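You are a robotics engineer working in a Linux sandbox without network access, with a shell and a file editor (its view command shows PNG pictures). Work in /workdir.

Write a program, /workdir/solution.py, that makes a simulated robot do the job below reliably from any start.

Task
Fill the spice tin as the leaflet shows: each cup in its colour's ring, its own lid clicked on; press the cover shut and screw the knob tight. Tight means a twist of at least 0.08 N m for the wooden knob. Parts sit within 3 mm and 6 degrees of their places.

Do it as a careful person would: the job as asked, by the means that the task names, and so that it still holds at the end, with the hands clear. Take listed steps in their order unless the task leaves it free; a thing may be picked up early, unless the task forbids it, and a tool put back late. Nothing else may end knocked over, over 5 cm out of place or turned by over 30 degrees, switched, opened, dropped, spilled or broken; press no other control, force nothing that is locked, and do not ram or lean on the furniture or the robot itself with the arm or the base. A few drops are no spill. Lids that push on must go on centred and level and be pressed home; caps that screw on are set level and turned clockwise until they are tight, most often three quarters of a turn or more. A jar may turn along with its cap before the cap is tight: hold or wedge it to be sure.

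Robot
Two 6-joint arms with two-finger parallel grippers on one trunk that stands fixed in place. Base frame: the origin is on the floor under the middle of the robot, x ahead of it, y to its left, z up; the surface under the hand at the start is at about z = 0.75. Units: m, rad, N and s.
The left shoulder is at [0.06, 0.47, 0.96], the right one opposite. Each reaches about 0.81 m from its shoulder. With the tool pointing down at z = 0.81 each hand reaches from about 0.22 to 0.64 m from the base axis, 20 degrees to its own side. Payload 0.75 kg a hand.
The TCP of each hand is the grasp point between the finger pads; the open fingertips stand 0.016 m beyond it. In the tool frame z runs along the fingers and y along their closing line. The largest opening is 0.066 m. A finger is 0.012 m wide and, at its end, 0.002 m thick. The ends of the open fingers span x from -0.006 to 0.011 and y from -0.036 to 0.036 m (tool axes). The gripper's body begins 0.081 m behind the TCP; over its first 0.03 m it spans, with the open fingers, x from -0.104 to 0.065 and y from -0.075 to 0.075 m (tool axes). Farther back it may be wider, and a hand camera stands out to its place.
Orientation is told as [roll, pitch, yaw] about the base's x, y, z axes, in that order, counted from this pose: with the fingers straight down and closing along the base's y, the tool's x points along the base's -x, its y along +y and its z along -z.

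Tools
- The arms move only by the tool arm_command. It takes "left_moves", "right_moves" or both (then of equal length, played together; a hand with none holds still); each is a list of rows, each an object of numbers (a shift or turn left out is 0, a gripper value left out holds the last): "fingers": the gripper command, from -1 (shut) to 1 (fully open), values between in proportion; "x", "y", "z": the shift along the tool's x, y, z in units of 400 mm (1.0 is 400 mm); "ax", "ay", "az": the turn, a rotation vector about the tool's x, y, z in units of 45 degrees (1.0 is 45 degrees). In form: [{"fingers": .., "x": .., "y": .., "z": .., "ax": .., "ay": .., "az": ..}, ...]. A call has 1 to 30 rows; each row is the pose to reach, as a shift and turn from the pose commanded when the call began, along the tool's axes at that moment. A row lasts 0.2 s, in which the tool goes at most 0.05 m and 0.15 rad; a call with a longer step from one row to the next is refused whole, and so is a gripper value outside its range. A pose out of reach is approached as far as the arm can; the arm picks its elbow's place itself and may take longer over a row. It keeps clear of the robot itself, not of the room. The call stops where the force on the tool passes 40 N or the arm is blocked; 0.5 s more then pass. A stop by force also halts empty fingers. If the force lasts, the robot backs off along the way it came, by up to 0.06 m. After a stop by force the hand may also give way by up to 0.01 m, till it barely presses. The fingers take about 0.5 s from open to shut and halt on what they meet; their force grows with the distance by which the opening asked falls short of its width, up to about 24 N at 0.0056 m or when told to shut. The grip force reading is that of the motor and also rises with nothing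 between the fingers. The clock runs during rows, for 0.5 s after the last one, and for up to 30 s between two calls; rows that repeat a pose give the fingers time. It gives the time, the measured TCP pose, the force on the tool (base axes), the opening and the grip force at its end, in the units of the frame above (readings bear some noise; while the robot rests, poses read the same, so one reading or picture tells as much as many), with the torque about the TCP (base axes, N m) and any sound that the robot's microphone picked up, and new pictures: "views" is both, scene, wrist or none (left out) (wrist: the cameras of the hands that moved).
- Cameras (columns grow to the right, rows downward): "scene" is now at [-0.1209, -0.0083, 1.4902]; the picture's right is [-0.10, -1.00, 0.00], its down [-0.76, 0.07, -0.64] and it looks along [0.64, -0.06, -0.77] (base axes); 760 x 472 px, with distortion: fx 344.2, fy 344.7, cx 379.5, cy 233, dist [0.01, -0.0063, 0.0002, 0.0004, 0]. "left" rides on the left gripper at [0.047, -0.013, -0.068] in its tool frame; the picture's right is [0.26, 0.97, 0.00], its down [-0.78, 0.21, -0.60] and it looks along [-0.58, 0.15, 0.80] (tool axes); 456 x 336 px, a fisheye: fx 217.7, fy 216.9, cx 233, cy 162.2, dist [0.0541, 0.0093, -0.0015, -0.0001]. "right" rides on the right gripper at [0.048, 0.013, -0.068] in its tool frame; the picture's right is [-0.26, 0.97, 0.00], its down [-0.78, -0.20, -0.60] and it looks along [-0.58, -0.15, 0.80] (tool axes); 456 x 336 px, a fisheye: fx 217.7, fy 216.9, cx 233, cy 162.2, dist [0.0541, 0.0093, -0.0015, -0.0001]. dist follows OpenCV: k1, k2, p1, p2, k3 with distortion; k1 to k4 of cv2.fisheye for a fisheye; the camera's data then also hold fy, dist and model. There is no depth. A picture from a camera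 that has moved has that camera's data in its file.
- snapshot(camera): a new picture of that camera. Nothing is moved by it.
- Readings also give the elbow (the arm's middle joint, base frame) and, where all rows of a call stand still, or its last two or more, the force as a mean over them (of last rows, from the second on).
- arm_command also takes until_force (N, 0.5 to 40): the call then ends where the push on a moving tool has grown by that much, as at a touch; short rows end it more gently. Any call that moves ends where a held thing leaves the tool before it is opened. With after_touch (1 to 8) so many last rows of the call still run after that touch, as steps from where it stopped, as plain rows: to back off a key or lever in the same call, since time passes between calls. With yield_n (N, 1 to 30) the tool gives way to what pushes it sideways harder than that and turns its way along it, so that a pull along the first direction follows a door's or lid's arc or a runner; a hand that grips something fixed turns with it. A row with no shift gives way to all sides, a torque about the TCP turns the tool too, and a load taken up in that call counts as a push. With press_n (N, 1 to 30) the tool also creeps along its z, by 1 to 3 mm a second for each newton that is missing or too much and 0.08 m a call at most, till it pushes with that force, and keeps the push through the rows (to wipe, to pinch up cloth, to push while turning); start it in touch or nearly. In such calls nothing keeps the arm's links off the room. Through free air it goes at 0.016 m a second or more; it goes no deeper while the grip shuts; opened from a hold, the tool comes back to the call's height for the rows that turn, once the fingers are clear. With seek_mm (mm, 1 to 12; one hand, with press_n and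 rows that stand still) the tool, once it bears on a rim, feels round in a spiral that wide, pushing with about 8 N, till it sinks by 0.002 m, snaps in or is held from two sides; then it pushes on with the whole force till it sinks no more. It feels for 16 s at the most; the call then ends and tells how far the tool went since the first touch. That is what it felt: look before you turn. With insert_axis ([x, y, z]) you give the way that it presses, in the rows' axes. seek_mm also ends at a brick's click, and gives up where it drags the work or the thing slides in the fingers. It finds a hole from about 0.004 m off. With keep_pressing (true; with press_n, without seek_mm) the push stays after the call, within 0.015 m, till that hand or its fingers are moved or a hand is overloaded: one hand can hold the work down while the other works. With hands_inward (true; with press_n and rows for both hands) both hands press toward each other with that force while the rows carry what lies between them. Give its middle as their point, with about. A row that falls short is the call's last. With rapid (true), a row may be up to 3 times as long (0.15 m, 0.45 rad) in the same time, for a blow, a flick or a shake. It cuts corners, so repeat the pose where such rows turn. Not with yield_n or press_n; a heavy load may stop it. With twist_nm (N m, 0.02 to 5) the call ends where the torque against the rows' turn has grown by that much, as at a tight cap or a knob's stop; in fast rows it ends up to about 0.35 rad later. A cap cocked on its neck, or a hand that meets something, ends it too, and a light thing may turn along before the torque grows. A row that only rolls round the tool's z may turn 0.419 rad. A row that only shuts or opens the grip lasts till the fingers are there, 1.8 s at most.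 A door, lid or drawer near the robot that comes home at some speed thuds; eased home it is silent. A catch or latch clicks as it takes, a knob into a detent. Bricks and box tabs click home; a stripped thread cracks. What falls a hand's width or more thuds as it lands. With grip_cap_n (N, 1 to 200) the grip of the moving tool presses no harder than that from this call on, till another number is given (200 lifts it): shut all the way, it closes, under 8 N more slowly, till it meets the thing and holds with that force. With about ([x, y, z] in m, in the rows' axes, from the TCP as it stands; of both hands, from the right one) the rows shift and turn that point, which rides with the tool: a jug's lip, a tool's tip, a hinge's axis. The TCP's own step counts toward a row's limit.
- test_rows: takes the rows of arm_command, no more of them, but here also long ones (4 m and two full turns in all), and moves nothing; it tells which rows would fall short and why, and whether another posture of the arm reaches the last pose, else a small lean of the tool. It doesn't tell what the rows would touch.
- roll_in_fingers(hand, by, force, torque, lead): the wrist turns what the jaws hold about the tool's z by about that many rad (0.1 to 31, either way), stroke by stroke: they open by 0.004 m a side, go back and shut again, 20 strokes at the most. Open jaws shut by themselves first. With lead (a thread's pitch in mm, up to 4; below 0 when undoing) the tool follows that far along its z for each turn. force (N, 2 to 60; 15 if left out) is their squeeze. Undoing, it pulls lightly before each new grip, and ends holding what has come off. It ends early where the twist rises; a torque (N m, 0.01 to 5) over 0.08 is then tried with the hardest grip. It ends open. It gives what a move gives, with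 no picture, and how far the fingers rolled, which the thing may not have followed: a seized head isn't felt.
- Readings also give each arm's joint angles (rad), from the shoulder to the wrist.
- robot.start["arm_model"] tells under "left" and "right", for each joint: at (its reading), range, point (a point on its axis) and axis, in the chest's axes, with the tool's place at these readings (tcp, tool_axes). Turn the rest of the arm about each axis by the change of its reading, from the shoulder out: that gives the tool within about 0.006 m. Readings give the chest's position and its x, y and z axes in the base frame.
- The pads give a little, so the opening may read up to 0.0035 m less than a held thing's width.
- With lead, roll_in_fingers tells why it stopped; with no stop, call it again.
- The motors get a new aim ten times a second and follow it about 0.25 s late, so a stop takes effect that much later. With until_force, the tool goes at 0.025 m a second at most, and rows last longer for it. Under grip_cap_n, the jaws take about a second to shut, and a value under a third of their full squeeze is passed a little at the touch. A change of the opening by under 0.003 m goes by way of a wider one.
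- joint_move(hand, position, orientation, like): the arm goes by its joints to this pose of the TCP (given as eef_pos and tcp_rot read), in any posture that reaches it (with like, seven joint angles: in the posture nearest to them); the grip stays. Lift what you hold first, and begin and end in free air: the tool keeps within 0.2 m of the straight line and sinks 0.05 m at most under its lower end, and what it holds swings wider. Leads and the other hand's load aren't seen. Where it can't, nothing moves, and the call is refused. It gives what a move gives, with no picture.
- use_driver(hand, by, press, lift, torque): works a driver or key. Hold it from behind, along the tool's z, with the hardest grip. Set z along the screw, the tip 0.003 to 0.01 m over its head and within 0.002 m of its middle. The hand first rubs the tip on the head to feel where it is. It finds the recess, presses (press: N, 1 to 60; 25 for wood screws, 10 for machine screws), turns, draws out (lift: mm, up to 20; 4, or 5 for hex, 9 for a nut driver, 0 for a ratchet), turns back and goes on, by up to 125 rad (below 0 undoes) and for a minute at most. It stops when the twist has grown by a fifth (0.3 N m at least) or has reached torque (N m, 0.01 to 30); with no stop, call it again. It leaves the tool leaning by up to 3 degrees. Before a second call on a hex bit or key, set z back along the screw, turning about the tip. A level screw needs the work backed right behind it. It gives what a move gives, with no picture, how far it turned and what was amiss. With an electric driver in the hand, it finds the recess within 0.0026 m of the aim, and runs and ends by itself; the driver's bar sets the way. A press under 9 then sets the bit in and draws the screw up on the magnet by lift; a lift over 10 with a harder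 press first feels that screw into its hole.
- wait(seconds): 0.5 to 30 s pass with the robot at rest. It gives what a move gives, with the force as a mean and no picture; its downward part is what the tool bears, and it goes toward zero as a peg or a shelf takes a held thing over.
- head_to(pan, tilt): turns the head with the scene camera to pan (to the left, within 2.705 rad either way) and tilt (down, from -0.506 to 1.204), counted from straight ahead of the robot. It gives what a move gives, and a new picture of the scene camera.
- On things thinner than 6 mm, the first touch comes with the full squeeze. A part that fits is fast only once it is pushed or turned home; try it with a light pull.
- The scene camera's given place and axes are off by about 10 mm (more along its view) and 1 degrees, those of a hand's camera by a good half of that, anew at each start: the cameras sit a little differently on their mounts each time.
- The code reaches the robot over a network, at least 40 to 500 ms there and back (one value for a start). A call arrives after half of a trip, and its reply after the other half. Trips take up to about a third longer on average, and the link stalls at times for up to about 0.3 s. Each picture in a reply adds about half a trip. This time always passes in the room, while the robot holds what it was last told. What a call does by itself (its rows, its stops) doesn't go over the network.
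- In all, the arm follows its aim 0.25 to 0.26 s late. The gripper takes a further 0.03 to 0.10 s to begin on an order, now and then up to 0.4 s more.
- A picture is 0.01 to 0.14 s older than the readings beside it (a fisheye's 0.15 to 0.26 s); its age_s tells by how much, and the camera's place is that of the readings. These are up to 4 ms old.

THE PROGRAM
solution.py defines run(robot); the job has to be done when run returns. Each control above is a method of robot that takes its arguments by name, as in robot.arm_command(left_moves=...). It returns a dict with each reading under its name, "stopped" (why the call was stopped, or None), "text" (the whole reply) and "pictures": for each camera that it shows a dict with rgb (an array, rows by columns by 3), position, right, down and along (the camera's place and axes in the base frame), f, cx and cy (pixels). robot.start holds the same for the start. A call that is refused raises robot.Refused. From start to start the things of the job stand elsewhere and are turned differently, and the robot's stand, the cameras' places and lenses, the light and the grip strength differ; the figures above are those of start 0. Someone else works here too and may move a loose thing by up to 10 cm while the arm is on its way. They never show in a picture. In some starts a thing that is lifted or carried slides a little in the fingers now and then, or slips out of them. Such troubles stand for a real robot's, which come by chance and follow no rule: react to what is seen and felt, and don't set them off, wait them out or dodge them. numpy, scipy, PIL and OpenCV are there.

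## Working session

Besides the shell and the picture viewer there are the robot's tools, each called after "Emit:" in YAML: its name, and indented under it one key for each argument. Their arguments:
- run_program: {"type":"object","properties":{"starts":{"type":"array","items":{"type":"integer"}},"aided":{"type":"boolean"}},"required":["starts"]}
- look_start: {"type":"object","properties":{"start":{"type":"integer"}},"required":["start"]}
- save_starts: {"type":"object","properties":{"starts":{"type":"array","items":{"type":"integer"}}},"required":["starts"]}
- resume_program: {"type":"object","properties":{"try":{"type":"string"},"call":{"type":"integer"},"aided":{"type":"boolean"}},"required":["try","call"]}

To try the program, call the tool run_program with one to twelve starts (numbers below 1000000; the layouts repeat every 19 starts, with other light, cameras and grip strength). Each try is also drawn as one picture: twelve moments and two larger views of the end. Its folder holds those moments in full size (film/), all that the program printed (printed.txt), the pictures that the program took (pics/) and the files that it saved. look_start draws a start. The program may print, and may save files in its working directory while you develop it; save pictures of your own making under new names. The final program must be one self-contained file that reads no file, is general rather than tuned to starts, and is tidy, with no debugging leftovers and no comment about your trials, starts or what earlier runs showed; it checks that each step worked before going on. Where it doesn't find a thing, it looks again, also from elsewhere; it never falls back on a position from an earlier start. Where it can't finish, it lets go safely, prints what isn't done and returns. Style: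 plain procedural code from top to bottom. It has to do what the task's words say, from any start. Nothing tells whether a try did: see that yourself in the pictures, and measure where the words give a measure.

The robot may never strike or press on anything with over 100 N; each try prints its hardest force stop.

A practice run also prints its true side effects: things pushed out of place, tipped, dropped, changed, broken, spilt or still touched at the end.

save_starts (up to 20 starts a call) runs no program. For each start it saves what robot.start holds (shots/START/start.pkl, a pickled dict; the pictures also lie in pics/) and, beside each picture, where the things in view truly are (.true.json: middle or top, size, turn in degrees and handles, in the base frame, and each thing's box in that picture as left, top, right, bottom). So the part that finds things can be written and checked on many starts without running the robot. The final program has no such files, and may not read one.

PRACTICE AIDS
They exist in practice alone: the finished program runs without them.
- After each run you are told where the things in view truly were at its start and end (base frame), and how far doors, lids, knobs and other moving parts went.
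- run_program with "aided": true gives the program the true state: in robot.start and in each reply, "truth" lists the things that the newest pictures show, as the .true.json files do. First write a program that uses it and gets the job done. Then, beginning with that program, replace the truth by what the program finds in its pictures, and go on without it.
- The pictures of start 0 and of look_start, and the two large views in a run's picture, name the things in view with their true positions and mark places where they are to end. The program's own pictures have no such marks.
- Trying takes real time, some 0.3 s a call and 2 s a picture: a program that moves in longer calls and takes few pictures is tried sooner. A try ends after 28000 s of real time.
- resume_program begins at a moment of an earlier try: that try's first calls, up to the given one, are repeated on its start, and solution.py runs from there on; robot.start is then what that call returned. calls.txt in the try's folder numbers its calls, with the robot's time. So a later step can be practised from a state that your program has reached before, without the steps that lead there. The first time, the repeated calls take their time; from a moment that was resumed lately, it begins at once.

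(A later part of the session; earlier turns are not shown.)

```bash
cd /workdir; cat src/60_job.py; cat dev/logger.py dev/full.py dev/ev.sh
```

```text
# ---------------------------------------------------------------- putting parts into the tin

def feel_round(hand, target, radius):
    """Spiral in on the target with a light push, so that a part that bears on an edge can drop past it."""
    angles = np.arange(1, 17) * np.pi / 4
    radii = radius * np.minimum(1, 2 - 2 * angles / angles[-1])
    follow(hand, [nudge(target, [r * np.cos(a), r * np.sin(a), 0, 0, 0, 0]) for a, r in zip(angles, radii)], push=1.5)


def hover(hand):
    """Centre the held part just over its seat; gives the tool's pose with the part seated."""
    part = state['holding'][hand]
    height, target = ENTRY[part[1]] + (0.008 if part == KNOB else 0.004), sight(hand, seat_of)
    if cramp_cost(carried(target, hand_points(min(OPEN, GRIP[part[1]][1] + 0.006))), things_round(part, seat_of(part))) > 6 \
            or strain(hand, target, REACH + 0.005) == np.inf:
        raise Setback('it lies badly in the fingers')
    for _ in range(4):
        miss = miss_of(hand, target)
        glide(hand, raised(target, max(miss[2], height) if np.hypot(*miss[:2]) > 0.015 else height + 0.002), 0.015)
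        target = sight(hand, seat_of)
        if np.linalg.norm(change_between(raised(target, height), tool_pose(hand)) * [1, 1, 0.4, 0.1, 0.1, 0]) < 0.003:
            break
    settle(hand, raised(target, height), state['held'][:3, 3], 0.0007)
    return target


def correct_by_touch(hand, height):
    """The held part stands on the edge at this reckoned height: it was misjudged along the camera's line of sight."""
    tool, kind = tool_pose(hand), state['holding'][hand][1]
    frame = tool @ state['held']
    ray = unit(frame[:3, 3] - (tool @ mount_pose(hand))[:3, 3])
    shift = ray * np.clip(0.8 * (ENTRY[kind] - height) / ray[2], -0.005, 0.005)
    state['held'] = np.linalg.inv(tool) @ nudge(frame, np.r_[shift, 0, 0, 0])


def lower_into_seat(hand):
    """Lower the held part past the edge that it goes in or over, and on to its seat."""
    part = state['holding'][hand]
    entry, snaps, hidden_by_hole = ENTRY[part[1]], part[1] in ('lid', 'cover'), part in (PESTLE, SPOON)
    for attempt in range(5):
        target = hover(hand)
        glide(hand, raised(target, entry - 0.0045), 0.003, push=1)
        if miss_of(hand, target)[2] > entry - 0.003 and not state['snapped']:
            feel_round(hand, raised(target, entry - 0.0045), 0.0015 + 0.0004 * attempt)
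        if snaps and not state['snapped']:
            glide(hand, raised(target, -0.001), 0.004, push=5)
        for below, height in () if snaps else ((entry - 0.002, entry - 0.008), (entry - 0.005, -0.001)):
            if miss_of(hand, target)[2] < below:
                glide(hand, raised(target, height), 0.004, push=2)
        height = miss_of(hand, target)[2]
        if state['snapped'] or max(height, 0 if hidden_by_hole else miss_of(hand, sight(hand, seat_of))[2]) < 0.42 * entry:
            return
        if hidden_by_hole and height > entry - 0.006:
            correct_by_touch(hand, height)
        glide(hand, raised(target, entry + 0.014), 0.01)
    raise Setback('it does not go into its place')


def see_seated(hand, part):
    """Check that the part sits in its place, and note exactly where."""
    view = look(hand)
    tie_view(view, {part: seat_of(part)})
    seat, shape, hidden = seat_of(part), shape_of(part), hiding(part)
    start = search_outline(view, shape, [seat], grid(0.003, 0.003, 0, step=0.001), hidden, 1.0, likeness(view, part))
    seen, _, share, _ = fit_outline(view, shape, seat, spread_of([0.002, 0.002, 0.0004], [0.01, 0.01, 0.05]), hidden, start)
    seated = share > 0.38 and colour_share(view, part, seen, hidden) > 0.05
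    if seated:
        note_placed(part, seen)
    return seated


def note_placed(part, frame):
    seat = seat_of(part)
    state['loose'].pop(part, None)
    state['unsure'].discard(part)
    state['placed'][part] = np.linalg.inv(tin_pose()) @ pose([*frame[:2, 3], seat[2, 3]], seat[:3, :3])


def press_home(hand, part):
    """Press on the lid or cover with the fingertips till it snaps."""
    axes, top = tool_pose(hand)[:3, :3], carried(seat_of(part), SIZE[part[1]][1] * UP)
    touch = pose(top - axes @ FINGERTIP, axes)
    glide(hand, raised(touch, 0.015), gap=0.044 if part == COVER else 0.024)
    glide(hand, touch, 0.004)
    for push in (8, 14, 22):
        if not state['snapped']:
            glide(hand, touch, push=push)
    glide(hand, raised(touch, HOVER), 0.015)
    work_fingers(hand, OPEN)


def seat_part(hand, part):
    """Put the held part in its place. A lid and the cover must be heard to snap, the rest must be seen to sit."""
    state['snapped'] = False
    lower_into_seat(hand)
    left_at = let_go(hand, 0.006)
    doubt(part, left_at)
    if part[1] in ('lid', 'cover'):
        if not state['snapped']:
            press_home(hand, part)
        if state['snapped'] and not see_seated(hand, part):
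            note_placed(part, seat_of(part))
    else:
        for turned in (0.7, -0.7, None):
            if not see_seated(hand, part) and turned:
                look_at(hand, left_at[:3, 3], bearing_from(hand, left_at[:3, 3]) + turned, 0.17)
            else:
                break
    if part not in state['placed']:
        raise Setback('it does not sit in its place')


# ---------------------------------------------------------------- the knob

def screwing_pose(hand, roll, height):
    """The tool upright on the stud's axis, rolled from straight ahead, its pads on the knob at this height."""
    seat = seat_of(KNOB)[:3, 3]
    return pose(seat + (height + 0.017 + PAD[2]) * UP, tool_axes(bearing_from(hand, seat) + roll))


def screwing_cost(hand):
    return max(strain(hand, screwing_pose(hand, 0, height)) for height in (0, 0.02))


def start_thread(hand):
    """Set the held knob on the stud and turn it clockwise as far as the arm can, so that the thread takes."""
    on_stud, path = raised(hover(hand), ENTRY['knob']), []
    glide(hand, raised(on_stud, -0.001), 0.003, push=1)
    for angle in np.arange(0.12, 4.6, 0.12):
        path.append(turned_about(on_stud @ state['held'], on_stud, -angle))
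        if strain(hand, path[-1]) == np.inf:
            break
    follow(hand, path[:-1], push=3)
    let_go(hand, 0.012)
    state['on_stud'] = True


def knob_is_off():
    state['on_stud'] = False
    doubt(KNOB, seat_of(KNOB))
    raise Setback('it is not on its stud')


def knob_height(hand, reckoned):
    """Look at the knob on its stud: how far it has still to go down. Unseen, it counts as being where it is reckoned."""
    view = look(hand)
    tin_may_have_slid(0.0015)
    tie_view(view, {KNOB: raised(seat_of(KNOB), reckoned)})
    share, seen = locate(view, KNOB, raised(seat_of(KNOB), reckoned), 0.002)
    if share < SEEN:
        return reckoned
    if off_centre(seen[:3, 3]) > 0.007:
        knob_is_off()
    return np.clip((seen - seat_of(KNOB))[2, 3], 0, ENTRY['knob'])


def is_tight(hand):
    """Roll on in small steps; does the twist rise to that of a tight knob?"""
    start = tool_pose(hand)
    for angle in np.arange(0.06, 0.5, 0.06):
        if read_joints(hand)[5] > 2.95:
            break
        follow(hand, [start @ pose(axes=about('z', angle))], push=6)
        if state['reading'][hand + '_wrist_torque'][2] > TIGHT:
            return True
    return False


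def tighten():
    """Turn the knob down its stud stroke by stroke, till it is tight on a cover that is still shut."""
    hand, height = min(HANDS, key=screwing_cost), ENTRY['knob'] - 0.0005
    park(other_hand(hand))
    travel(hand, screwing_pose(hand, 2.7, 0.025), gap=0.044)
    for _ in range(12):
        if not state['snapped']:
            press_home(hand, COVER)
        seen_height = knob_height(hand, height)
        glide(hand, screwing_pose(hand, 2.62, height), 0.01, gap=0.044)
        settle(hand, screwing_pose(hand, 2.55, height), PAD, 0.001)
        if abs(work_fingers(hand, 0) - GRIP['knob'][1]) > 0.005:
            knob_is_off()
        stopped = not follow(hand, [screwing_pose(hand, roll, height) for roll in np.arange(2.45, -2.4, -0.13)], push=6, twist_nm=0.13)
        height = max(0, height - (read_joints(hand)[5] + 2.55) * THREAD_PITCH / (2 * np.pi))
        tight = (stopped or state['reading'][hand + '_wrist_torque'][2] > 0.17) and min(height, seen_height) < 0.003 and is_tight(hand)
        glide(hand, tool_pose(hand))
        work_fingers(hand, 0.044)
        if tight and state['snapped']:
            glide(hand, raised(tool_pose(hand), 0.03))
            knob_height(hand, 0)
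            note_placed(KNOB, seat_of(KNOB))
            return
        back = read_joints(hand)[5]
        follow(hand, [screwing_pose(hand, roll, height) for roll in np.linspace(-back, 2.7, 15)[1:]], rapid=True)
    raise Setback('it does not get tight')


def slide_tin(shift):
    """Slide the shut tin along the mat by the cover's boss or by the knob."""
    part = KNOB if KNOB in state['placed'] else COVER
    ways = [(cost, key[:2], yaw) for key, (cost, yaw) in holds(part, where(part), 0.014).items()]
    if not ways:
        raise Setback('no hand can reach the tin')
    _, (hand, lean), yaw = min(ways)
    park(other_hand(hand))
    travel(hand, raised(where(part) @ grip_pose(part[1], yaw, lean), HOVER), gap=OPEN)
    tie_view(look(hand))
    grasp(hand, part, yaw, lean)
    start = tool_pose(hand)
    glide(hand, nudge(start, np.r_[shift, 0, 0, 0]), 0.005, push=5)
    move_tin(nudge(tin_pose(), np.r_[(tool_pose(hand) - start)[:2, 3], 0, 0, 0, 0]))
    let_go(hand, 0.014)
    tin_may_have_slid(0.003)
    tie_view(look(hand))
    if not state['snapped']:
        press_home(hand, COVER)


def shift_for_knob():
    """The least shift of the tin with which one hand can take the knob and one can turn it on the stud."""
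    home, best = tin_pose(), (np.inf, np.zeros(3))
    for shift in [np.zeros(3)] + [reach * way for reach in (0.02, 0.04, 0.06) for way in spokes(12) if way[0] < 0]:
        cost = 1.5 * shift.any() + 25 * np.linalg.norm(shift)
        if cost < best[0] and home[0, 3] + shift[0] > PLATFORM_EDGE + TIN_OUTER + 0.02:
            move_tin(nudge(home, np.r_[shift, 0, 0, 0]))
            cost += min(map(screwing_cost, HANDS)) + min(holds(KNOB, where(KNOB), 0.014).values(), default=[np.inf])[0]
            best = min(best, (cost, shift), key=lambda option: option[0])
    move_tin(home)
    return best[1]


# ---------------------------------------------------------------- the job

def found_in_place(part):
    """Is the part, just found again, in its hole or on its stud already?"""
    miss = (where(part) - seat_of(part))[:3, 3]
    if part[1] in ('lid', 'cover') or tilt_of(where(part)) > 0.12 or np.hypot(*miss[:2]) > 0.004:
        return False
    if part == KNOB:
        del state['loose'][part]
        state['on_stud'] = True
    elif miss[2] < 0.005:
        note_placed(part, where(part))
    return part not in state['loose']


def advance(part):
    """Take the part one leg on its way."""
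    if part == KNOB and state['on_stud']:
        tighten()
        return
    if part not in state['loose'] or part in state['unsure']:
        find(part)
        if found_in_place(part):
            return
    if part == KNOB and not over_tin('knob', where(part)) and (shift := shift_for_knob()).any():
        slide_tin(shift)
    leg = approach(part)
    hand, goal = leg['hand'], seat_of(part) if leg['stopover'] is None else leg['stopover']
    take(part, leg)
    bring(hand, goal, leg['leave_yaw'], leg['lean'])
    if leg['stopover'] is not None:
        set_down(hand, goal, sight(hand, lambda part: goal))
    elif part == KNOB:
        start_thread(hand)
    else:
        seat_part(hand, part)


def put_aside(hand):
    """Stand what the hand still holds on the mat."""
    part = state['holding'][hand]
    glide(hand, raised(tool_pose(hand), carry_height(part[1], tool_pose(hand) @ state['held'])))
    frame, options = tool_pose(hand) @ state['held'], []
    for place in free_places(part, 40):
        for yaw in np.radians(np.arange(0, 360, 20)):
            goal = resting(part[1], place, about('z', yaw) @ (levelled(frame) if tilt_of(frame) < 0.8 else frame)[:3, :3])
            options.append((hold_cost(hand, part, goal, goal @ np.linalg.inv(state['held']), 0.014)
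                            + np.linalg.norm(place - frame[:3, 3]), goal))
    if min((cost for cost, _ in options), default=np.inf) == np.inf:
        raise Setback('there is no room to put it down')
    goal = min(options, key=lambda option: option[0])[1]
    travel(hand, raised(goal, carry_height(part[1], goal)) @ np.linalg.inv(state['held']))
    set_down(hand, goal, goal @ np.linalg.inv(state['held']))


def free_hands():
    """After a setback: put down what is held, and take a hand that is low among the things up clear of them."""
    for hand in HANDS:
        if state['holding'].get(hand) in state['placed']:
            let_go(hand, 0.014)
        elif hand in state['holding']:
            put_aside(hand)
        elif (rise := tin_pose()[2, 3] + 0.1 - tool_pose(hand)[2, 3]) > 0:
            work_fingers(hand, min(OPEN, state['reading'][hand + '_finger_gap'] + 0.006))
            glide(hand, raised(tool_pose(hand), min(rise, 0.07)))


def persist(name, step, done):
    """Repeat a step till it is done, freeing the hands after each setback."""
    state['failed'], stumbled = [], False
    for _ in range(12):
        try:
            if stumbled:
                free_hands()
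            stumbled = False
            if done():
                return
            step()
        except Setback as setback:
            print(f'{name}: {setback}')
            state['setbacks'], stumbled = state['setbacks'] + 1, True
    if not done():
        raise Setback(f'gave up on the {name}')


def run(robot):
    begin(robot)
    try:
        persist('survey', survey, lambda: state['loose'])
        for part in PARTS:
            persist(' '.join(part), lambda: advance(part), lambda: part in state['placed'])
        persist("tin's return", lambda: slide_tin((mat_pose() - tin_pose())[:3, 3]), lambda: off_centre(mat_pose()[:3, 3]) < 0.016)
        print('The tin is filled, shut and screwed tight.')
    except Setback as setback:
        print(f"Not finished: {setback}. Still to do: {', '.join(' '.join(part) for part in PARTS if part not in state['placed'])}.")
    for step in (free_hands, lambda: park('left'), lambda: park('right')):
        try:
            step()
        except Setback as setback:
            print(f'Clearing the hands: {setback}')


# ---- development only
import pickle, copy, zlib
np.set_printoptions(precision=4, suppress=True, linewidth=170)
LOG = []; FITS = []; LIMIT = [1900]
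def say(*a): print('[%d %.0f]' % (len(LOG) - 1, state['reading']['clock']), *a, file=open('say.txt', 'a'))
def mm(x): return (np.asarray(x) * 1000).round(1)
def snap(): return copy.deepcopy({k: v for k, v in state.items() if k not in ('robot', 'reading')})
class OutOfTime(Exception): pass
class Logged:
    def __init__(self, robot): self.r = robot; self.start = robot.start; self.Refused = robot.Refused; LOG.append(('start', {}, robot.start, None))
    def __getattr__(self, name):
        def call(**kw):
            if state['reading']['clock'] > LIMIT[0]: raise OutOfTime
            before = snap()
            reply = getattr(self.r, name)(**kw)
            LOG.append((name, kw, reply, before))
            extra = [l for l in reply['text'].split('\n') if l and not l.startswith(('clock', 'left_', 'right_', 'chest', 'head pan', 'left joints', 'right joints', 'truth', 'stops so far'))]
            if name != 'snapshot' and (extra or reply.get('stopped')): say('   !', name, ' | '.join(extra)[:300] or reply.get('stopped'))
            return reply
        return call
def dump(): pickle.dump(LOG + [('end', {}, {}, snap())], open('log.pkl', 'wb'))
def truth(name):
    words = name.split()
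    for e in LOG[::-1]:
        for t in e[2].get('truth', []) or []:
            if t['name'].split()[0] == words[0] and t['name'].split()[-1] == words[-1]: return t

def traced(name, after=None, before=None):
    f = globals()[name]
    def g(*a, **k):
        if before: before(*a, **k)
        r = f(*a, **k)
        if after: after(r, *a, **k)
        return r
    globals()[name] = g
def nm(part): return '-'.join(part)
traced('fit_outline', lambda r, v, s, e, *a, **k: FITS.append(r + (e,)))
def clear_fits(*a, **k): FITS.clear()
traced('calibrate_on_tin', lambda r, v, *a, **k: say('    tin', v['hand'], r, '%.2f' % FITS[-1][2], FITS[-1][3], mm(change_between(FITS[-1][4], FITS[-1][0])), 'at', mm(tin_pose()[:3, 3])))
traced('calibrate_on_fingers', lambda r, vs: say(' FINGERS', vs[0]['hand'], sorted(f[3] for f in FITS)[::-1], mm(offsets(vs[0]['hand'])[6:])), clear_fits)
ROOM = [0]
def _room(hand, path, *a, **k):
    part = state['holding'].get(hand); pts = hand_points(OPEN)[::3]
    if part: pts = np.vstack([pts, body_points(part[1], state['held'])])
    ROOM[0] = min(clearance(carried(t, pts), known_things(part)) for t in path[1:-1]) if INTRAVEL else 0
INTRAVEL = []
traced('follow', before=lambda *a, **k: (_room(*a, **k), INTRAVEL.clear()))
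traced('travel', lambda r, h, goal, *a, **k: say('   travel', h, goal[:3, 3].round(3), 'room', mm(ROOM[0]), 'err', mm(change_between(goal, tool_pose(h)))), lambda *a, **k: INTRAVEL.append(1))
def shot(view, part, frame, in_hand=False):
    rows = shape_of(part, in_hand)(carried(np.linalg.inv(frame), view['frame'][:3, 3]))
    im = cv2.resize((255 * (view['image'] / 255) ** 0.8).astype(np.uint8), None, fx=2, fy=2, interpolation=cv2.INTER_CUBIC)
    for u in project(view, carried(frame, rows[:, :3])):
        x, y = ((u + .5) * 2 - .5).round().astype(int)
        if 0 <= x < im.shape[1] - 1 and 0 <= y < im.shape[0] - 1: im[y:y + 2, x:x + 2] = (255, 0, 255)
    im = im[::-1, ::-1].copy(); cv2.putText(im, '%d %s' % (len(LOG) - 1, ' '.join(part)), (10, 30), 0, 1, (255, 255, 0), 2)
    cv2.imwrite('o%04d.jpg' % (len(LOG) - 1), im[:, :, ::-1])
def rel(part, seen):
    if seen is None: return ('unseen',)
    r = np.linalg.inv(seat_of(part) if part[1] != 'lid' or (part[0], 'cup') in state['placed'] else tin_pose()) @ seen
    return 'seat', mm(r[:3, 3]), 'tilt', mm(r[:2, 2])
def vs_truth(part, seen):
    t = truth(' '.join(part))
    return ('vs truth', mm(middle_of(part[1], seen) - t['centre']), t.get('tilt')) if t else ()
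EXAM = []
def _loc(r, view, part, expected, *a, **k):
    share, seen = r
    if EXAM: EXAM.append((share, view, seen)); return
    shot(view, part, seen)
    say('  locate', nm(part), share >= SEEN, '%.2f' % share, ' '.join('%.2f' % f[2] for f in FITS), 'moved', mm(seen[:3, 3] - expected[:3, 3]), 'tilt', mm(seen[:2, 2]), *vs_truth(part, seen))
traced('locate', _loc, clear_fits)
def _exam(r, part, place):
    if len(EXAM) > 1: shot(max(EXAM[1:], key=lambda e: e[0])[1], part, max(EXAM[1:], key=lambda e: e[0])[2])
    found = part not in state['unsure']
    say(' EXAMINED', nm(part), place.round(3), found, ' '.join('%.2f' % e[0] for e in EXAM[1:]), *((where(part)[:3, 3].round(3), 'tilt %.2f' % tilt_of(where(part)), *vs_truth(part, where(part))) if found else ())); EXAM.clear()
traced('examine', _exam, lambda *a: EXAM.__setitem__(slice(None), [1]))
def _inh(r, view, part, held, settled):
    stayed, seen = FITS[0], FITS[-1]; shot(view, part, seen[0] if r is None else r, True)
    tool = view['frame'] @ np.linalg.inv(mount_pose(view['hand']))
    say('   in hand', nm(part), 'NONE' if r is None else 'KEPT' if r is not seen[0] else 'NEW', '%.2f/%.2f' % (seen[2], stayed[2]), seen[3], 'slid', mm(change_between(held, np.linalg.inv(tool) @ seen[0])), *(() if settled else ('near', mm(change_between(held, np.linalg.inv(tool) @ stayed[0])))), 'gap', mm(view['gap']))
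traced('see_in_hand', _inh, clear_fits)
traced('see_held', lambda r, hand, **k: say('   held', *rel(state['holding'][hand], r)))
def rd(hand):
    r = state['reading']; return 'tool', mm(tool_pose(hand)[:3, 3]), 'F', r.get(hand + '_mean force', r[hand + '_contact_force']), 'T', r[hand + '_wrist_torque'], 'gap', mm(r[hand + '_finger_gap'])
traced('plan_leg', lambda r, part: say(' PLAN', nm(part), r and {k: (round(float(v), 2) if isinstance(v, float) else (v[:3, 3].round(3), round(float(tilt_of(v)), 1)) if k == 'stopover' and v is not None else v) for k, v in r.items()}))
traced('advance', before=lambda part: say('ADVANCE', nm(part)))
traced('grasp', lambda r, hand, part, *a: say('  grasped', nm(part), *rd(hand)))
TARGET = [None]; STEPS = []
def _hover(r, hand): TARGET[0] = r; STEPS.clear(); say('  hover', nm(state['holding'][hand]), mm(miss_of(hand, r)))
traced('hover', _hover)
traced('follow', lambda r, hand, *a, **k: STEPS.append(float(mm(miss_of(hand, TARGET[0])[2]))) if TARGET[0] is not None and k.get('push') else None)
traced('feel_round', lambda r, hand, target, radius: say('  FEEL', nm(state['holding'][hand]), STEPS, mm(miss_of(hand, TARGET[0])), state['snapped'], *rd(hand)))
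traced('correct_by_touch', lambda r, hand, h: say('  TOUCH', mm(h), STEPS))
traced('lower_into_seat', lambda r, hand: say('  lowered', nm(state['holding'][hand]), STEPS, 'snapped', state['snapped'], *rd(hand)))
traced('press_home', lambda r, hand, part: say('  PRESSED', nm(part), state['snapped']))
traced('set_down', lambda r, hand, *a: say('  set down', *rd(hand)))
def _seated(r, hand, part):
    seen, _, share, count, _ = FITS[-1]; shot(LASTVIEW[0], part, seen); say(' SEATED' if r else ' NOT SEATED', nm(part), '%.2f' % share, count, *rel(part, seen), 'snapped', state['snapped'])
traced('see_seated', _seated)
LASTVIEW = [None]
traced('look', lambda r, hand: LASTVIEW.__setitem__(0, r))
traced('start_thread', lambda r, hand: say('  thread started', *rd(hand)))
traced('knob_height', lambda r, hand, h: say('  knob height', mm(r), 'counted', mm(h), *rd(hand)))
traced('is_tight', lambda r, hand: say('  TIGHT?', r, *rd(hand)))
traced('slide_tin', lambda r, shift: say(' SLID TIN', mm(shift), mm(state['mat'][:3, 3])))
traced('spot_things', lambda r, views: say(' MAP', ' | '.join('%s %s' % (nm(p), mm(r[p][:2, 3] - tin_pose()[:2, 3]).round() if p in r else None) for p in PARTS)))
traced('guesses', lambda r, views, part, near, reach: say('  guesses', reach, len(r), ' '.join('%s %.1f' % (middle_of(part[1], f)[:2].round(3), tilt_of(f)) for f in r[:5])))
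_print = print
def print(*a, **k):
    _print(*a, **k)
    if 'file' not in k: say('PRINT', *a)
def resume(robot, run, call):
    L = pickle.load(open('/workdir/runs/%s/log.pkl' % run, 'rb'))
    state.update(L[call + 1][3]); state['reading'] = [e[2] for e in L[:call + 1] if 'left_eef_pos' in e[2]][-1]
    state['robot'] = Logged(robot); LOG[:] = L[:call + 1]
job = run
def run(robot):
    try:
        job(Logged(robot))
    except OutOfTime:
        say('OUT OF TIME')
    except Exception:
        import traceback; say('CRASH', traceback.format_exc()); raise
    finally:
        dump()
#!/bin/bash
# usage: ev.sh 030_57 from to [grep -v pattern]
f=$(ls -d runs/${1/_/_start})/say.txt
awk -v a=$2 -v b=$3 '{n=substr($1,2)+0} n>=a && n<=b' $f | grep -v "${4:-    tin\|ADVANCE}" | sed "s/'//g; s/take_//g; s/ stopover: None//; s/  */ /g; s/\[ /[/g; s/stops so far.*//" | uniq -f2 | cut -c1-${5:-170}
```

```bash
cd /workdir; grep -n "green-lid" runs/032_start100/say.txt | head -3; grep -n "PRINT" runs/032_start100/say.txt | head -20; ls runs/032_start100 | head -20 | tr '\n' ' '
```

```text
32:[32 81]  MAP brass-pestle [123. 166.] | brass-spoon [130. 346.] | black-cup [ 26. 144.] | yellow-cup [-50. 153.] | brown-cup [-134.  390.] | red-cup [-137.  186.] | green-cup [175. 409.] | blue-cup [-84. 261.] | orange-cup [ 87. 431.] | black-lid [128. 218.] | yellow-lid [-118. -390.] | brown-lid [ 44. 255.] | red-lid [-125. -298.] | green-lid [-124. -218.] | blue-lid [-13. 404.] | orange-lid [-122. -138.] | steel-cover [  67. -329.] | wooden-knob [ 202. -155.]
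471:[489 975] ADVANCE green-lid
472:[489 975]  PLAN green-lid {'hand': 'right', 'lean': 0.0, 'take_cost': 0.29, 'take_yaw': 0.65, 'leave_yaw': 1.31, 'stopover': None}
145:[153 324] PRINT yellow cup: it is not where it was
503:[528 1039] PRINT green lid: it does not sit in its place
525:[547 1110] PRINT green lid: it is not where it was
568:[592 1216] PRINT green lid: it does not sit in its place
602:[630 1285] PRINT green lid: it does not sit in its place
635:[667 1354] PRINT green lid: it does not sit in its place
668:[703 1420] PRINT green lid: it does not sit in its place
704:[742 1509] PRINT green lid: it does not sit in its place
738:[779 1578] PRINT green lid: it does not sit in its place
771:[818 1644] PRINT green lid: it does not sit in its place
805:[855 1711] PRINT green lid: it does not sit in its place
839:[892 1779] PRINT green lid: it does not sit in its place
872:[930 1846] PRINT green lid: it does not sit in its place
873:[930 1846] PRINT Not finished: gave up on the green lid. Still to do: green lid, blue lid, orange lid, steel cover, wooden knob.
calls.txt film film.png log.pkl o0034.jpg o0040.jpg o0042.jpg o0050.jpg o0055.jpg o0058.jpg o0060.jpg o0062.jpg o0073.jpg o0076.jpg o0083.jpg o0085.jpg o0087.jpg o0098.jpg o0100.jpg o0105.jpg 
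```

```bash
cd /workdir; dev/ev.sh 032_100 440 595 "XXXX" 210
```

```text
[440 881] set down tool [300.7 -0.7 822.8] F [-0.5, 0.6, -4.3] T [-0.06, -0.08, -0.1] gap 66.0
[440 881] ADVANCE brown-lid
[440 881] PLAN brown-lid {hand: right, lean: 0.0, cost: 0.22, yaw: 0.52, leave_yaw: 2.49,}
[441 888] travel left [0.32 0.47 1. ] room 45.0 err [2.3 -2.1 -1. -7.5 4.8 -9.9]
[442 894] travel right [0.304 -0. 0.828] room 27.5 err [3.3 -2.1 1.6 -5.6 -4.5 -2.5]
[443 894] locate brown-lid True 0.82 0.82 0.76 0.76 0.81 0.95 0.94 0.93 moved [-2.6 0.6 -0. ] tilt [0.2 0.7] vs truth [1.6 -3.2 1. ] 0
[447 900] grasped brown-lid tool [299.8 -1.1 776.3] F [2.95, 6.58, -0.76] T [0.1, -0.02, 0.03] gap 52.8
[449 902] in hand brown-lid KEPT 0.95/0.95 69 slid [-0.8 -0.5 1. -4.2 -7.9 0.3] near [-0.7 -0.5 0.9 -2.6 -2.6 0.7] gap 52.8
[449 902] tin right True 0.65 218 [-0.4 1.7 -0.6 -0.6 -1. -0.4] at [448. -59.7 779.9]
[449 902] held seat [-203.7 86.9 37.3] tilt [-1.6 4.8]
[451 912] travel right [0.503 -0.09 0.856] room 13.0 err [-1.1 -0.8 0.6 3.7 1.3 0.2]
[452 912] in hand brown-lid KEPT 0.92/0.89 68 slid [-0. 0. -0.3 -2.8 -4.1 -0. ] gap 52.8
[452 912] tin right True 0.66 210 [-0.6 1.9 0.8 0.3 0.4 -0.6] at [448.1 -59.7 779.9]
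[452 912] held seat [-0.4 -2.5 38.2] tilt [0.9 -3.4]
[454 914] in hand brown-lid KEPT 0.69/0.80 51 slid [-0. -0.3 -0.9 -23.4 55.8 1.6] gap 52.8
[454 914] tin right True 0.65 184 [-0.3 2. 0.7 0.5 0.4 -0.4] at [448.2 -59.6 779.9]
[454 914] held seat [1.9 1.1 15.3] tilt [-5. -3.7]
[456 916] in hand brown-lid KEPT 0.70/0.82 52 slid [-0.1 -0.3 -0.8 -27.8 47. 1.8] gap 52.8
[456 916] tin right True 0.65 195 [-0.4 1.6 0.6 0.3 0.4 -0.6] at [448.3 -59.5 779.9]
[456 916] held seat [-0.7 -0.1 10.1] tilt [5.2 -0.3]
[460 922] hover brown-lid [-0.8 0.1 7.7]
[462 924] ! arm_command heard: snap
[462 925] lowered brown-lid [1.9, -1.9] snapped True tool [501.6 -89.2 815.7] F [-8.9, -8.1, 5.6] T [0.18, -0.22, 0.01] gap 52.8
[466 930] tin right True 0.59 270 [-0.6 1.6 0.9 0.3 0.5 -0.5] at [448.4 -59.4 779.9]
[466 930] SEATED brown-lid 0.56 54 seat [-2.2 0. -0. ] tilt [-0. -0.3] snapped True
[466 930] ADVANCE red-lid
[466 930] PLAN red-lid {hand: right, lean: 0.3, cost: 1.02, yaw: -1.31, leave_yaw: 1.83,}
[468 942] travel right [0.325 -0.362 0.828] room 23.6 err [-0.1 1.1 -1.8 2.1 -5. 0.9]
[469 942] locate red-lid True 0.98 0.98 0.54 0.99 0.70 0.68 0.98 0.98 moved [3.2 0.2 -0.1] tilt [-0.2 1.3] vs truth [-1.8 -2.5 0.9] 0
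[473 950] grasped red-lid tool [329.4 -359.9 777.9] F [-3.57, -2.37, 1.68] T [-0.1, 0.05, -0.06] gap 51.8
[475 951] in hand red-lid KEPT 0.97/0.97 77 slid [-0.6 -0.5 0.9 3.2 -5.4 -0.9] near [-0.5 -0.5 0.8 4.6 -2.5 -0.6] gap 51.8
[475 951] tin right False 0.00 0 [0. 0. 0. 0. 0. 0.] at [448.4 -59.4 779.9]
[475 951] held seat [-122.6 -367.6 37.3] tilt [10.1 4.2]
[477 962] travel right [0.45 0.003 0.857] room 12.9 err [1.4 -2.6 0.3 -5.3 -11.2 1.2]
[478 962] in hand red-lid KEPT 0.94/0.92 74 slid [0.1 -0. 0.4 0.5 -3.9 -0.1] gap 51.8
[478 962] tin right True 0.60 118 [-0.9 1.6 0.4 -0. 0.5 -0.3] at [448.4 -59.4 779.9]
[478 962] held seat [2.5 -4.3 38.3] tilt [-11.8 5.3]
[480 964] in hand red-lid KEPT 0.96/0.95 76 slid [0.1 -0. 0.2 1.4 -5.6 -0.4] gap 51.8
[480 964] tin right True 0.61 116 [-1.2 1.5 0.1 -0.4 1.8 -1.1] at [448.5 -59.3 779.9]
[480 964] held seat [1.7 1.6 15. ] tilt [-7.9 -6.6]
[482 966] in hand red-lid KEPT 0.94/0.95 74 slid [0.2 -0. 0. -0.4 -3.5 0.2] gap 51.8
[482 966] tin right True 0.55 100 [-1. 1.6 -0.1 -0.2 1.3 -0.8] at [448.5 -59.3 779.9]
[482 966] held seat [-0.7 0.7 11.5] tilt [2.7 -0.6]
[483 968] hover red-lid [0. 0.1 11.1]
[485 970] ! arm_command heard: snap
[485 971] lowered red-lid [2.3, -0.9] snapped True tool [448.9 5. 817.5] F [2.3, 2.7, 9.9] T [-0.2, 0.09, -0.03] gap 51.8
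[489 975] tin right True 0.64 112 [-0.9 1.3 0.1 0. 0.7 -0.4] at [448.5 -59.3 780. ]
[489 975] SEATED red-lid 0.46 46 seat [-0.7 1.1 -0. ] tilt [0.3 0.7] snapped True
[489 975] ADVANCE green-lid
[489 975] PLAN green-lid {hand: right, lean: 0.0, cost: 0.29, yaw: 0.65, leave_yaw: 1.31,}
[490 982] travel right [0.328 -0.281 0.828] room 17.8 err [-0.4 2.1 0.2 4. 1.8 10.4]
[491 982] locate green-lid True 0.89 0.89 0.89 0.87 0.86 0.93 0.67 0.95 moved [3.3 -0.5 -0. ] tilt [-0.5 0.1] vs truth [-0.4 -3.2 1. ] 0
[495 989] grasped green-lid tool [330.8 -281.7 776.4] F [-4.31, -3.07, 2.6] T [0.01, 0.01, 0.02] gap 52.3
[497 991] in hand green-lid KEPT 0.99/0.97 73 slid [-0.3 -0.5 1.3 -1.5 -7.7 0.3] near [-0.3 -0.4 1.2 -0.1 -2.2 0.6] gap 52.3
[497 991] tin right True 0.64 74 [-0.3 0.6 0.3 -0.6 0. 0.1] at [448.5 -59.2 780. ]
[497 991] held seat [-118.4 -160.9 36. ] tilt [2.3 0.4]
[498 995] travel right [0.448 -0.122 0.856] room 14.8 err [1. -2.1 2.5 2.2 -7.6 2.9]
[499 995] in hand green-lid KEPT 0.74/0.93 54 slid [-1.5 -0.2 1.2 -10.6 13.2 0.3] gap 52.3
[499 995] tin right True 0.65 179 [-1. 0.7 0.4 0. -0.1 0. ] at [448.5 -59.2 780. ]
[499 995] held seat [2.3 -2.8 40.5] tilt [-7.5 -2.2]
[501 997] in hand green-lid KEPT 0.77/0.78 56 slid [-1.4 -0.3 1. -2.4 19.3 0.3] gap 52.3
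[501 997] tin right True 0.60 164 [-1.1 1. 0.3 -0.6 -0.1 -0.4] at [448.5 -59.2 780.1]
[501 997] held seat [1.8 0.3 14.7] tilt [3. 1.6]
[503 1001] hover green-lid [-0.1 -0.1 9. ]
[505 1007] FEEL green-lid [3.7, 3.6] [-0.1 -0.7 3.6] False tool [446.1 -121.5 821.8] F [-3.5, -3.7, 4.2] T [0.02, 0.03, 0.07] gap 52.3
[507 1008] in hand green-lid NEW 0.80/0.59 59 slid [-1.7 -0.5 1.3 -0.4 -6.2 0.4] gap 52.3
[507 1008] tin right False 0.29 81 [0.2 0.7 0.1 -0.1 0.1 0.1] at [448.5 -59.2 780.1]
[507 1008] held seat [1.4 3. 2.2] tilt [-12.5 -14.7]
[509 1011] in hand green-lid KEPT 0.81/0.82 60 slid [-0.2 -0.1 0.3 -3.4 -6.1 0.3] gap 52.3
[509 1011] tin right True 0.56 151 [-1.6 -0.3 0.1 0.3 -0.5 -0.1] at [448.5 -59.1 780.1]
[509 1011] held seat [-0.7 -0. 15.7] tilt [2.6 -1.7]
[511 1013] in hand green-lid KEPT 0.82/0.84 61 slid [-0.2 -0.1 0.2 -2.9 -5.7 0.2] gap 52.3
[511 1013] tin right True 0.56 150 [-1.6 -0.1 0.1 0.3 -0.6 0.1] at [448.5 -59.1 780.2]
[511 1013] held seat [-1.2 -1.2 13.3] tilt [2.1 3.8]
[515 1019] hover green-lid [-0. 0.8 9.9]
[518 1022] in hand green-lid KEPT 0.80/0.81 60 slid [-0.1 -0.1 0.1 0.5 -21.9 0.1] gap 52.3
[518 1022] tin right False 0.47 131 [-1.5 -0.2 -0.3 0.7 -0.1 0.3] at [448.5 -59.1 780.2]
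[518 1022] held seat [-2.3 0.1 -2.3] tilt [5.8 3.4]
[518 1022] lowered green-lid [2.7, -2.4] snapped False tool [444.3 -122.9 817. ] F [1.0, 2.3, 3.8] T [-0.01, -0.13, -0.03] gap 52.3
[528 1039] PRESSED green-lid False
[528 1039] PRINT green lid: it does not sit in its place
[530 1042] ADVANCE green-lid
[531 1044] travel right [0.404 -0.141 0.901] room 52.3 err [-0.2 1.3 1.2 -1.2 -0.3 -10.3]
[532 1044] tin right False 0.41 204 [-0.6 0.3 -1. -0.4 1. 0.2] at [448.5 -59.1 780.2]
[533 1049] travel right [0.434 -0.166 0.901] room 62.3 err [1.3 2.1 -0.2 1. -2.3 -2.7]
[534 1049] tin right False 0.48 255 [-1.7 -0.9 -0.4 1.1 0.7 -0.9] at [448.5 -59.1 780.2]
[535 1056] travel right [0.406 -0.103 0.901] room 61.1 err [-0.9 -1.3 -2.4 3.2 4. -0.7]
[536 1056] tin right False 0.38 216 [-3.1 0.2 0.5 0.2 -0.1 -0.9] at [448.5 -59.1 780.2]
[536 1056] guesses 0.04 1 [0.442 -0.126] 0.0
[536 1056] EXAMINED green-lid [0.445 -0.124 0.765] True 0.81 0.88 0.75 0.85 0.90 0.77 [0.445 -0.121 0.793] tilt 0.00 vs truth [3. -1.1 -4.5] 0
[536 1056] PLAN green-lid {hand: right, lean: -0.1, cost: 4.94, yaw: 1.44, leave_yaw: 1.31,}
[537 1068] travel right [0.446 -0.117 0.862] room 23.4 err [-2.3 0.1 0.4 -6.3 5.7 2.7]
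[538 1068] locate green-lid True 0.88 0.88 0.94 0.89 0.87 0.94 0.92 0.94 moved [-0.1 -2.3 0.5] tilt [-0.3 -0.6] vs truth [2.9 -3.5 -4. ] 0
[538 1068] PLAN green-lid {hand: right, lean: 0.3, cost: 5.16, yaw: -1.7, leave_yaw: -1.83,}
[540 1082] travel right [0.445 -0.122 0.863] room 20.4 err [1.5 0.2 -1.2 2.8 -0.6 -3.4]
[541 1082] locate green-lid True 0.88 0.88 0.53 0.84 0.83 0.85 0.52 0.55 moved [-1.7 -1.5 3.6] tilt [0.9 0.7] vs truth [1.2 -4.9 -0.4] 0
[541 1082] PLAN green-lid {hand: right, lean: -0.1, cost: 3.15, yaw: 1.31, leave_yaw: 1.31,}
[543 1096] travel right [0.444 -0.121 0.866] room 19.9 err [0.4 1.5 -1.8 0.5 -1.7 1.2]
[544 1096] locate green-lid True 0.78 0.78 0.79 0.74 0.83 0.77 0.83 0.88 moved [1.7 1.6 -3. ] tilt [0.6 -0.1] vs truth [2.9 -3.4 -3.5] 0
[544 1096] PLAN green-lid {hand: right, lean: 0.3, cost: 4.16, yaw: -1.7, leave_yaw: -1.83,}
[546 1110] travel right [0.445 -0.122 0.863] room 20.9 err [1.3 -0.8 0.4 1.2 -2.2 -5.2]
[547 1110] locate green-lid True 0.83 0.83 0.57 0.86 0.71 0.85 0.57 0.56 moved [-1.8 -1.2 3. ] tilt [1.2 0.6] vs truth [1.1 -4.6 -0.5] 0
[547 1110] PRINT green lid: it is not where it was
[549 1113] ADVANCE green-lid
[551 1121] travel right [0.403 -0.142 0.901] room 37.8 err [0.9 0.1 0.2 4.1 2.1 3.4]
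[552 1121] tin right False 0.42 206 [-0.5 0.5 -1.2 -0.9 1.2 0.2] at [448.5 -59.1 780.2]
[553 1126] travel right [0.432 -0.167 0.901] room 62.4 err [0.5 -0.5 1.7 -0.7 -4.2 2.7]
[554 1126] tin right True 0.51 270 [-1.8 -0.9 -0.2 1.3 0.9 -1.3] at [448.5 -59. 780.1]
[555 1133] travel right [0.404 -0.104 0.901] room 61.2 err [0.6 -2.5 -0.4 -2.1 3. 0.4]
[556 1133] tin right False 0.37 209 [-3.1 -0.2 0.3 0.2 0.1 -1. ] at [448.5 -59. 780.1]
[556 1133] guesses 0.04 1 [0.442 -0.126] 0.0
[556 1133] EXAMINED green-lid [0.443 -0.125 0.765] True 0.86 0.83 0.71 0.88 0.83 0.74 [0.446 -0.123 0.796] tilt 0.00 vs truth [3.7 -3.3 -2.3] 0
[556 1133] PLAN green-lid {hand: right, lean: 0.0, cost: 3.46, yaw: 1.31, leave_yaw: 1.31,}
[557 1144] travel right [0.446 -0.121 0.864] room 25.9 err [-0.8 1. 0.1 1.3 -2.5 2.7]
[558 1144] locate green-lid True 0.91 0.91 0.86 0.82 0.68 0.89 0.85 0.88 moved [-0.5 0.2 -1.5] tilt [0.3 -0.4] vs truth [3.2 -3.1 -3.8] 0
[558 1144] PLAN green-lid {hand: right, lean: 0.3, cost: 4.6, yaw: -1.7, leave_yaw: -1.83,}
[560 1158] travel right [0.445 -0.122 0.863] room 20.6 err [1.3 -1.4 -0.2 -1.3 4.1 -4. ]
[561 1158] locate green-lid True 0.83 0.83 0.57 0.85 0.85 0.82 0.55 0.58 moved [-2.1 -1.6 3. ] tilt [0.1 1.1] vs truth [1.1 -4.7 -0.8] 0
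[561 1158] PLAN green-lid {hand: right, lean: -0.1, cost: 2.95, yaw: 1.31, leave_yaw: 1.31,}
[563 1172] travel right [0.444 -0.121 0.866] room 20.8 err [-0.1 2.2 -1.8 5.3 -7.2 3.6]
[564 1172] locate green-lid True 0.84 0.84 0.78 0.89 0.84 0.84 0.92 0.85 moved [1.5 1.1 -1.8] tilt [-0.4 -0. ] vs truth [2.6 -3.6 -2.6] 0
[564 1172] PLAN green-lid {hand: right, lean: 0.0, cost: 4.44, yaw: 1.31, leave_yaw: 1.31,}
[565 1179] travel right [0.445 -0.121 0.864] room 33.9 err [-3.7 -1.5 -6.1 -13.2 11.4 4.9]
[566 1179] locate green-lid True 0.89 0.89 0.91 0.91 0.76 0.92 0.92 0.91 moved [1. 0.8 -0.6] tilt [0.4 -1.2] vs truth [3.6 -2.8 -3.2] 0
[570 1186] grasped green-lid tool [446.4 -120.1 813.3] F [-2.85, -2.9, 2.6] T [0.1, -0.09, 0.0] gap 52.6
[572 1188] in hand green-lid KEPT 0.85/0.80 64 slid [0.1 -0.4 -3.3 -9.4 -38.9 -0.6] near [0.7 -0.3 -4.3 -2.7 -2.6 -0.2] gap 52.6
[572 1188] tin right False 0.48 128 [-0.2 -0.1 -1.5 -1.1 0.5 -0.1] at [448.5 -59. 780.1]
[572 1188] tin right True 0.70 199 [-0. 0. 0.3 0.2 -0. -0. ] at [446.5 -61.2 780.1]
[572 1188] held seat [0.1 0.1 40.7] tilt [5. 8.8]
[573 1191] travel right [0.448 -0.12 0.852] room 27.5 err [2.7 0.3 2.9 4.7 -3.4 0.8]
[574 1191] in hand green-lid KEPT 0.84/0.81 62 slid [-0.3 -0. 0.5 -8.3 -23.2 -0.2] gap 52.6
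[574 1191] tin right True 0.65 194 [-0.2 0.6 0.8 0.5 -0.4 1.3] at [446.4 -60.9 780.1]
[574 1191] held seat [5.7 2. 40.5] tilt [-2.9 -4.2]
[576 1193] in hand green-lid KEPT 0.82/0.80 60 slid [-1.7 -0.5 1.7 -9.9 4.4 -0.5] gap 52.6
[576 1193] tin right True 0.65 176 [0.2 -0. 0.2 0.3 -0.3 -0.3] at [446.5 -60.9 780.1]
[576 1193] held seat [2.9 1. 13.3] tilt [-5.9 -6.8]
[578 1195] in hand green-lid KEPT 0.76/0.81 55 slid [-1.6 -0.5 1.6 -4.4 9.3 -0.5] gap 52.6
[578 1195] tin right True 0.65 175 [-0.1 -0. 0.2 0.1 -0.3 0.1] at [446.4 -60.9 780.1]
[578 1195] held seat [0.1 -0.1 13.1] tilt [0.3 4.9]
[579 1197] hover green-lid [0.3 -0.3 9.4]
[582 1200] in hand green-lid KEPT 0.82/0.79 60 slid [-1.6 -0.5 1.7 -7.7 17.3 -0.4] gap 52.6
[582 1200] tin right True 0.61 166 [-0. 0.2 0.2 -0.3 -0.3 -0.5] at [446.4 -60.8 780.1]
[582 1200] held seat [0.4 0.3 -0.7] tilt [-2.4 -2.1]
[582 1200] lowered green-lid [2.6, -0.7] snapped False tool [445.6 -121. 813.2] F [-1.5, -1.6, 6.7] T [-0.13, -0.04, 0.08] gap 52.6
[592 1216] PRESSED green-lid False
[592 1216] PRINT green lid: it does not sit in its place
[594 1219] ADVANCE green-lid
[595 1222] travel right [0.405 -0.142 0.901] room 50.7 err [1.9 0.3 0.7 -0.1 -4.4 -7.4]
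```

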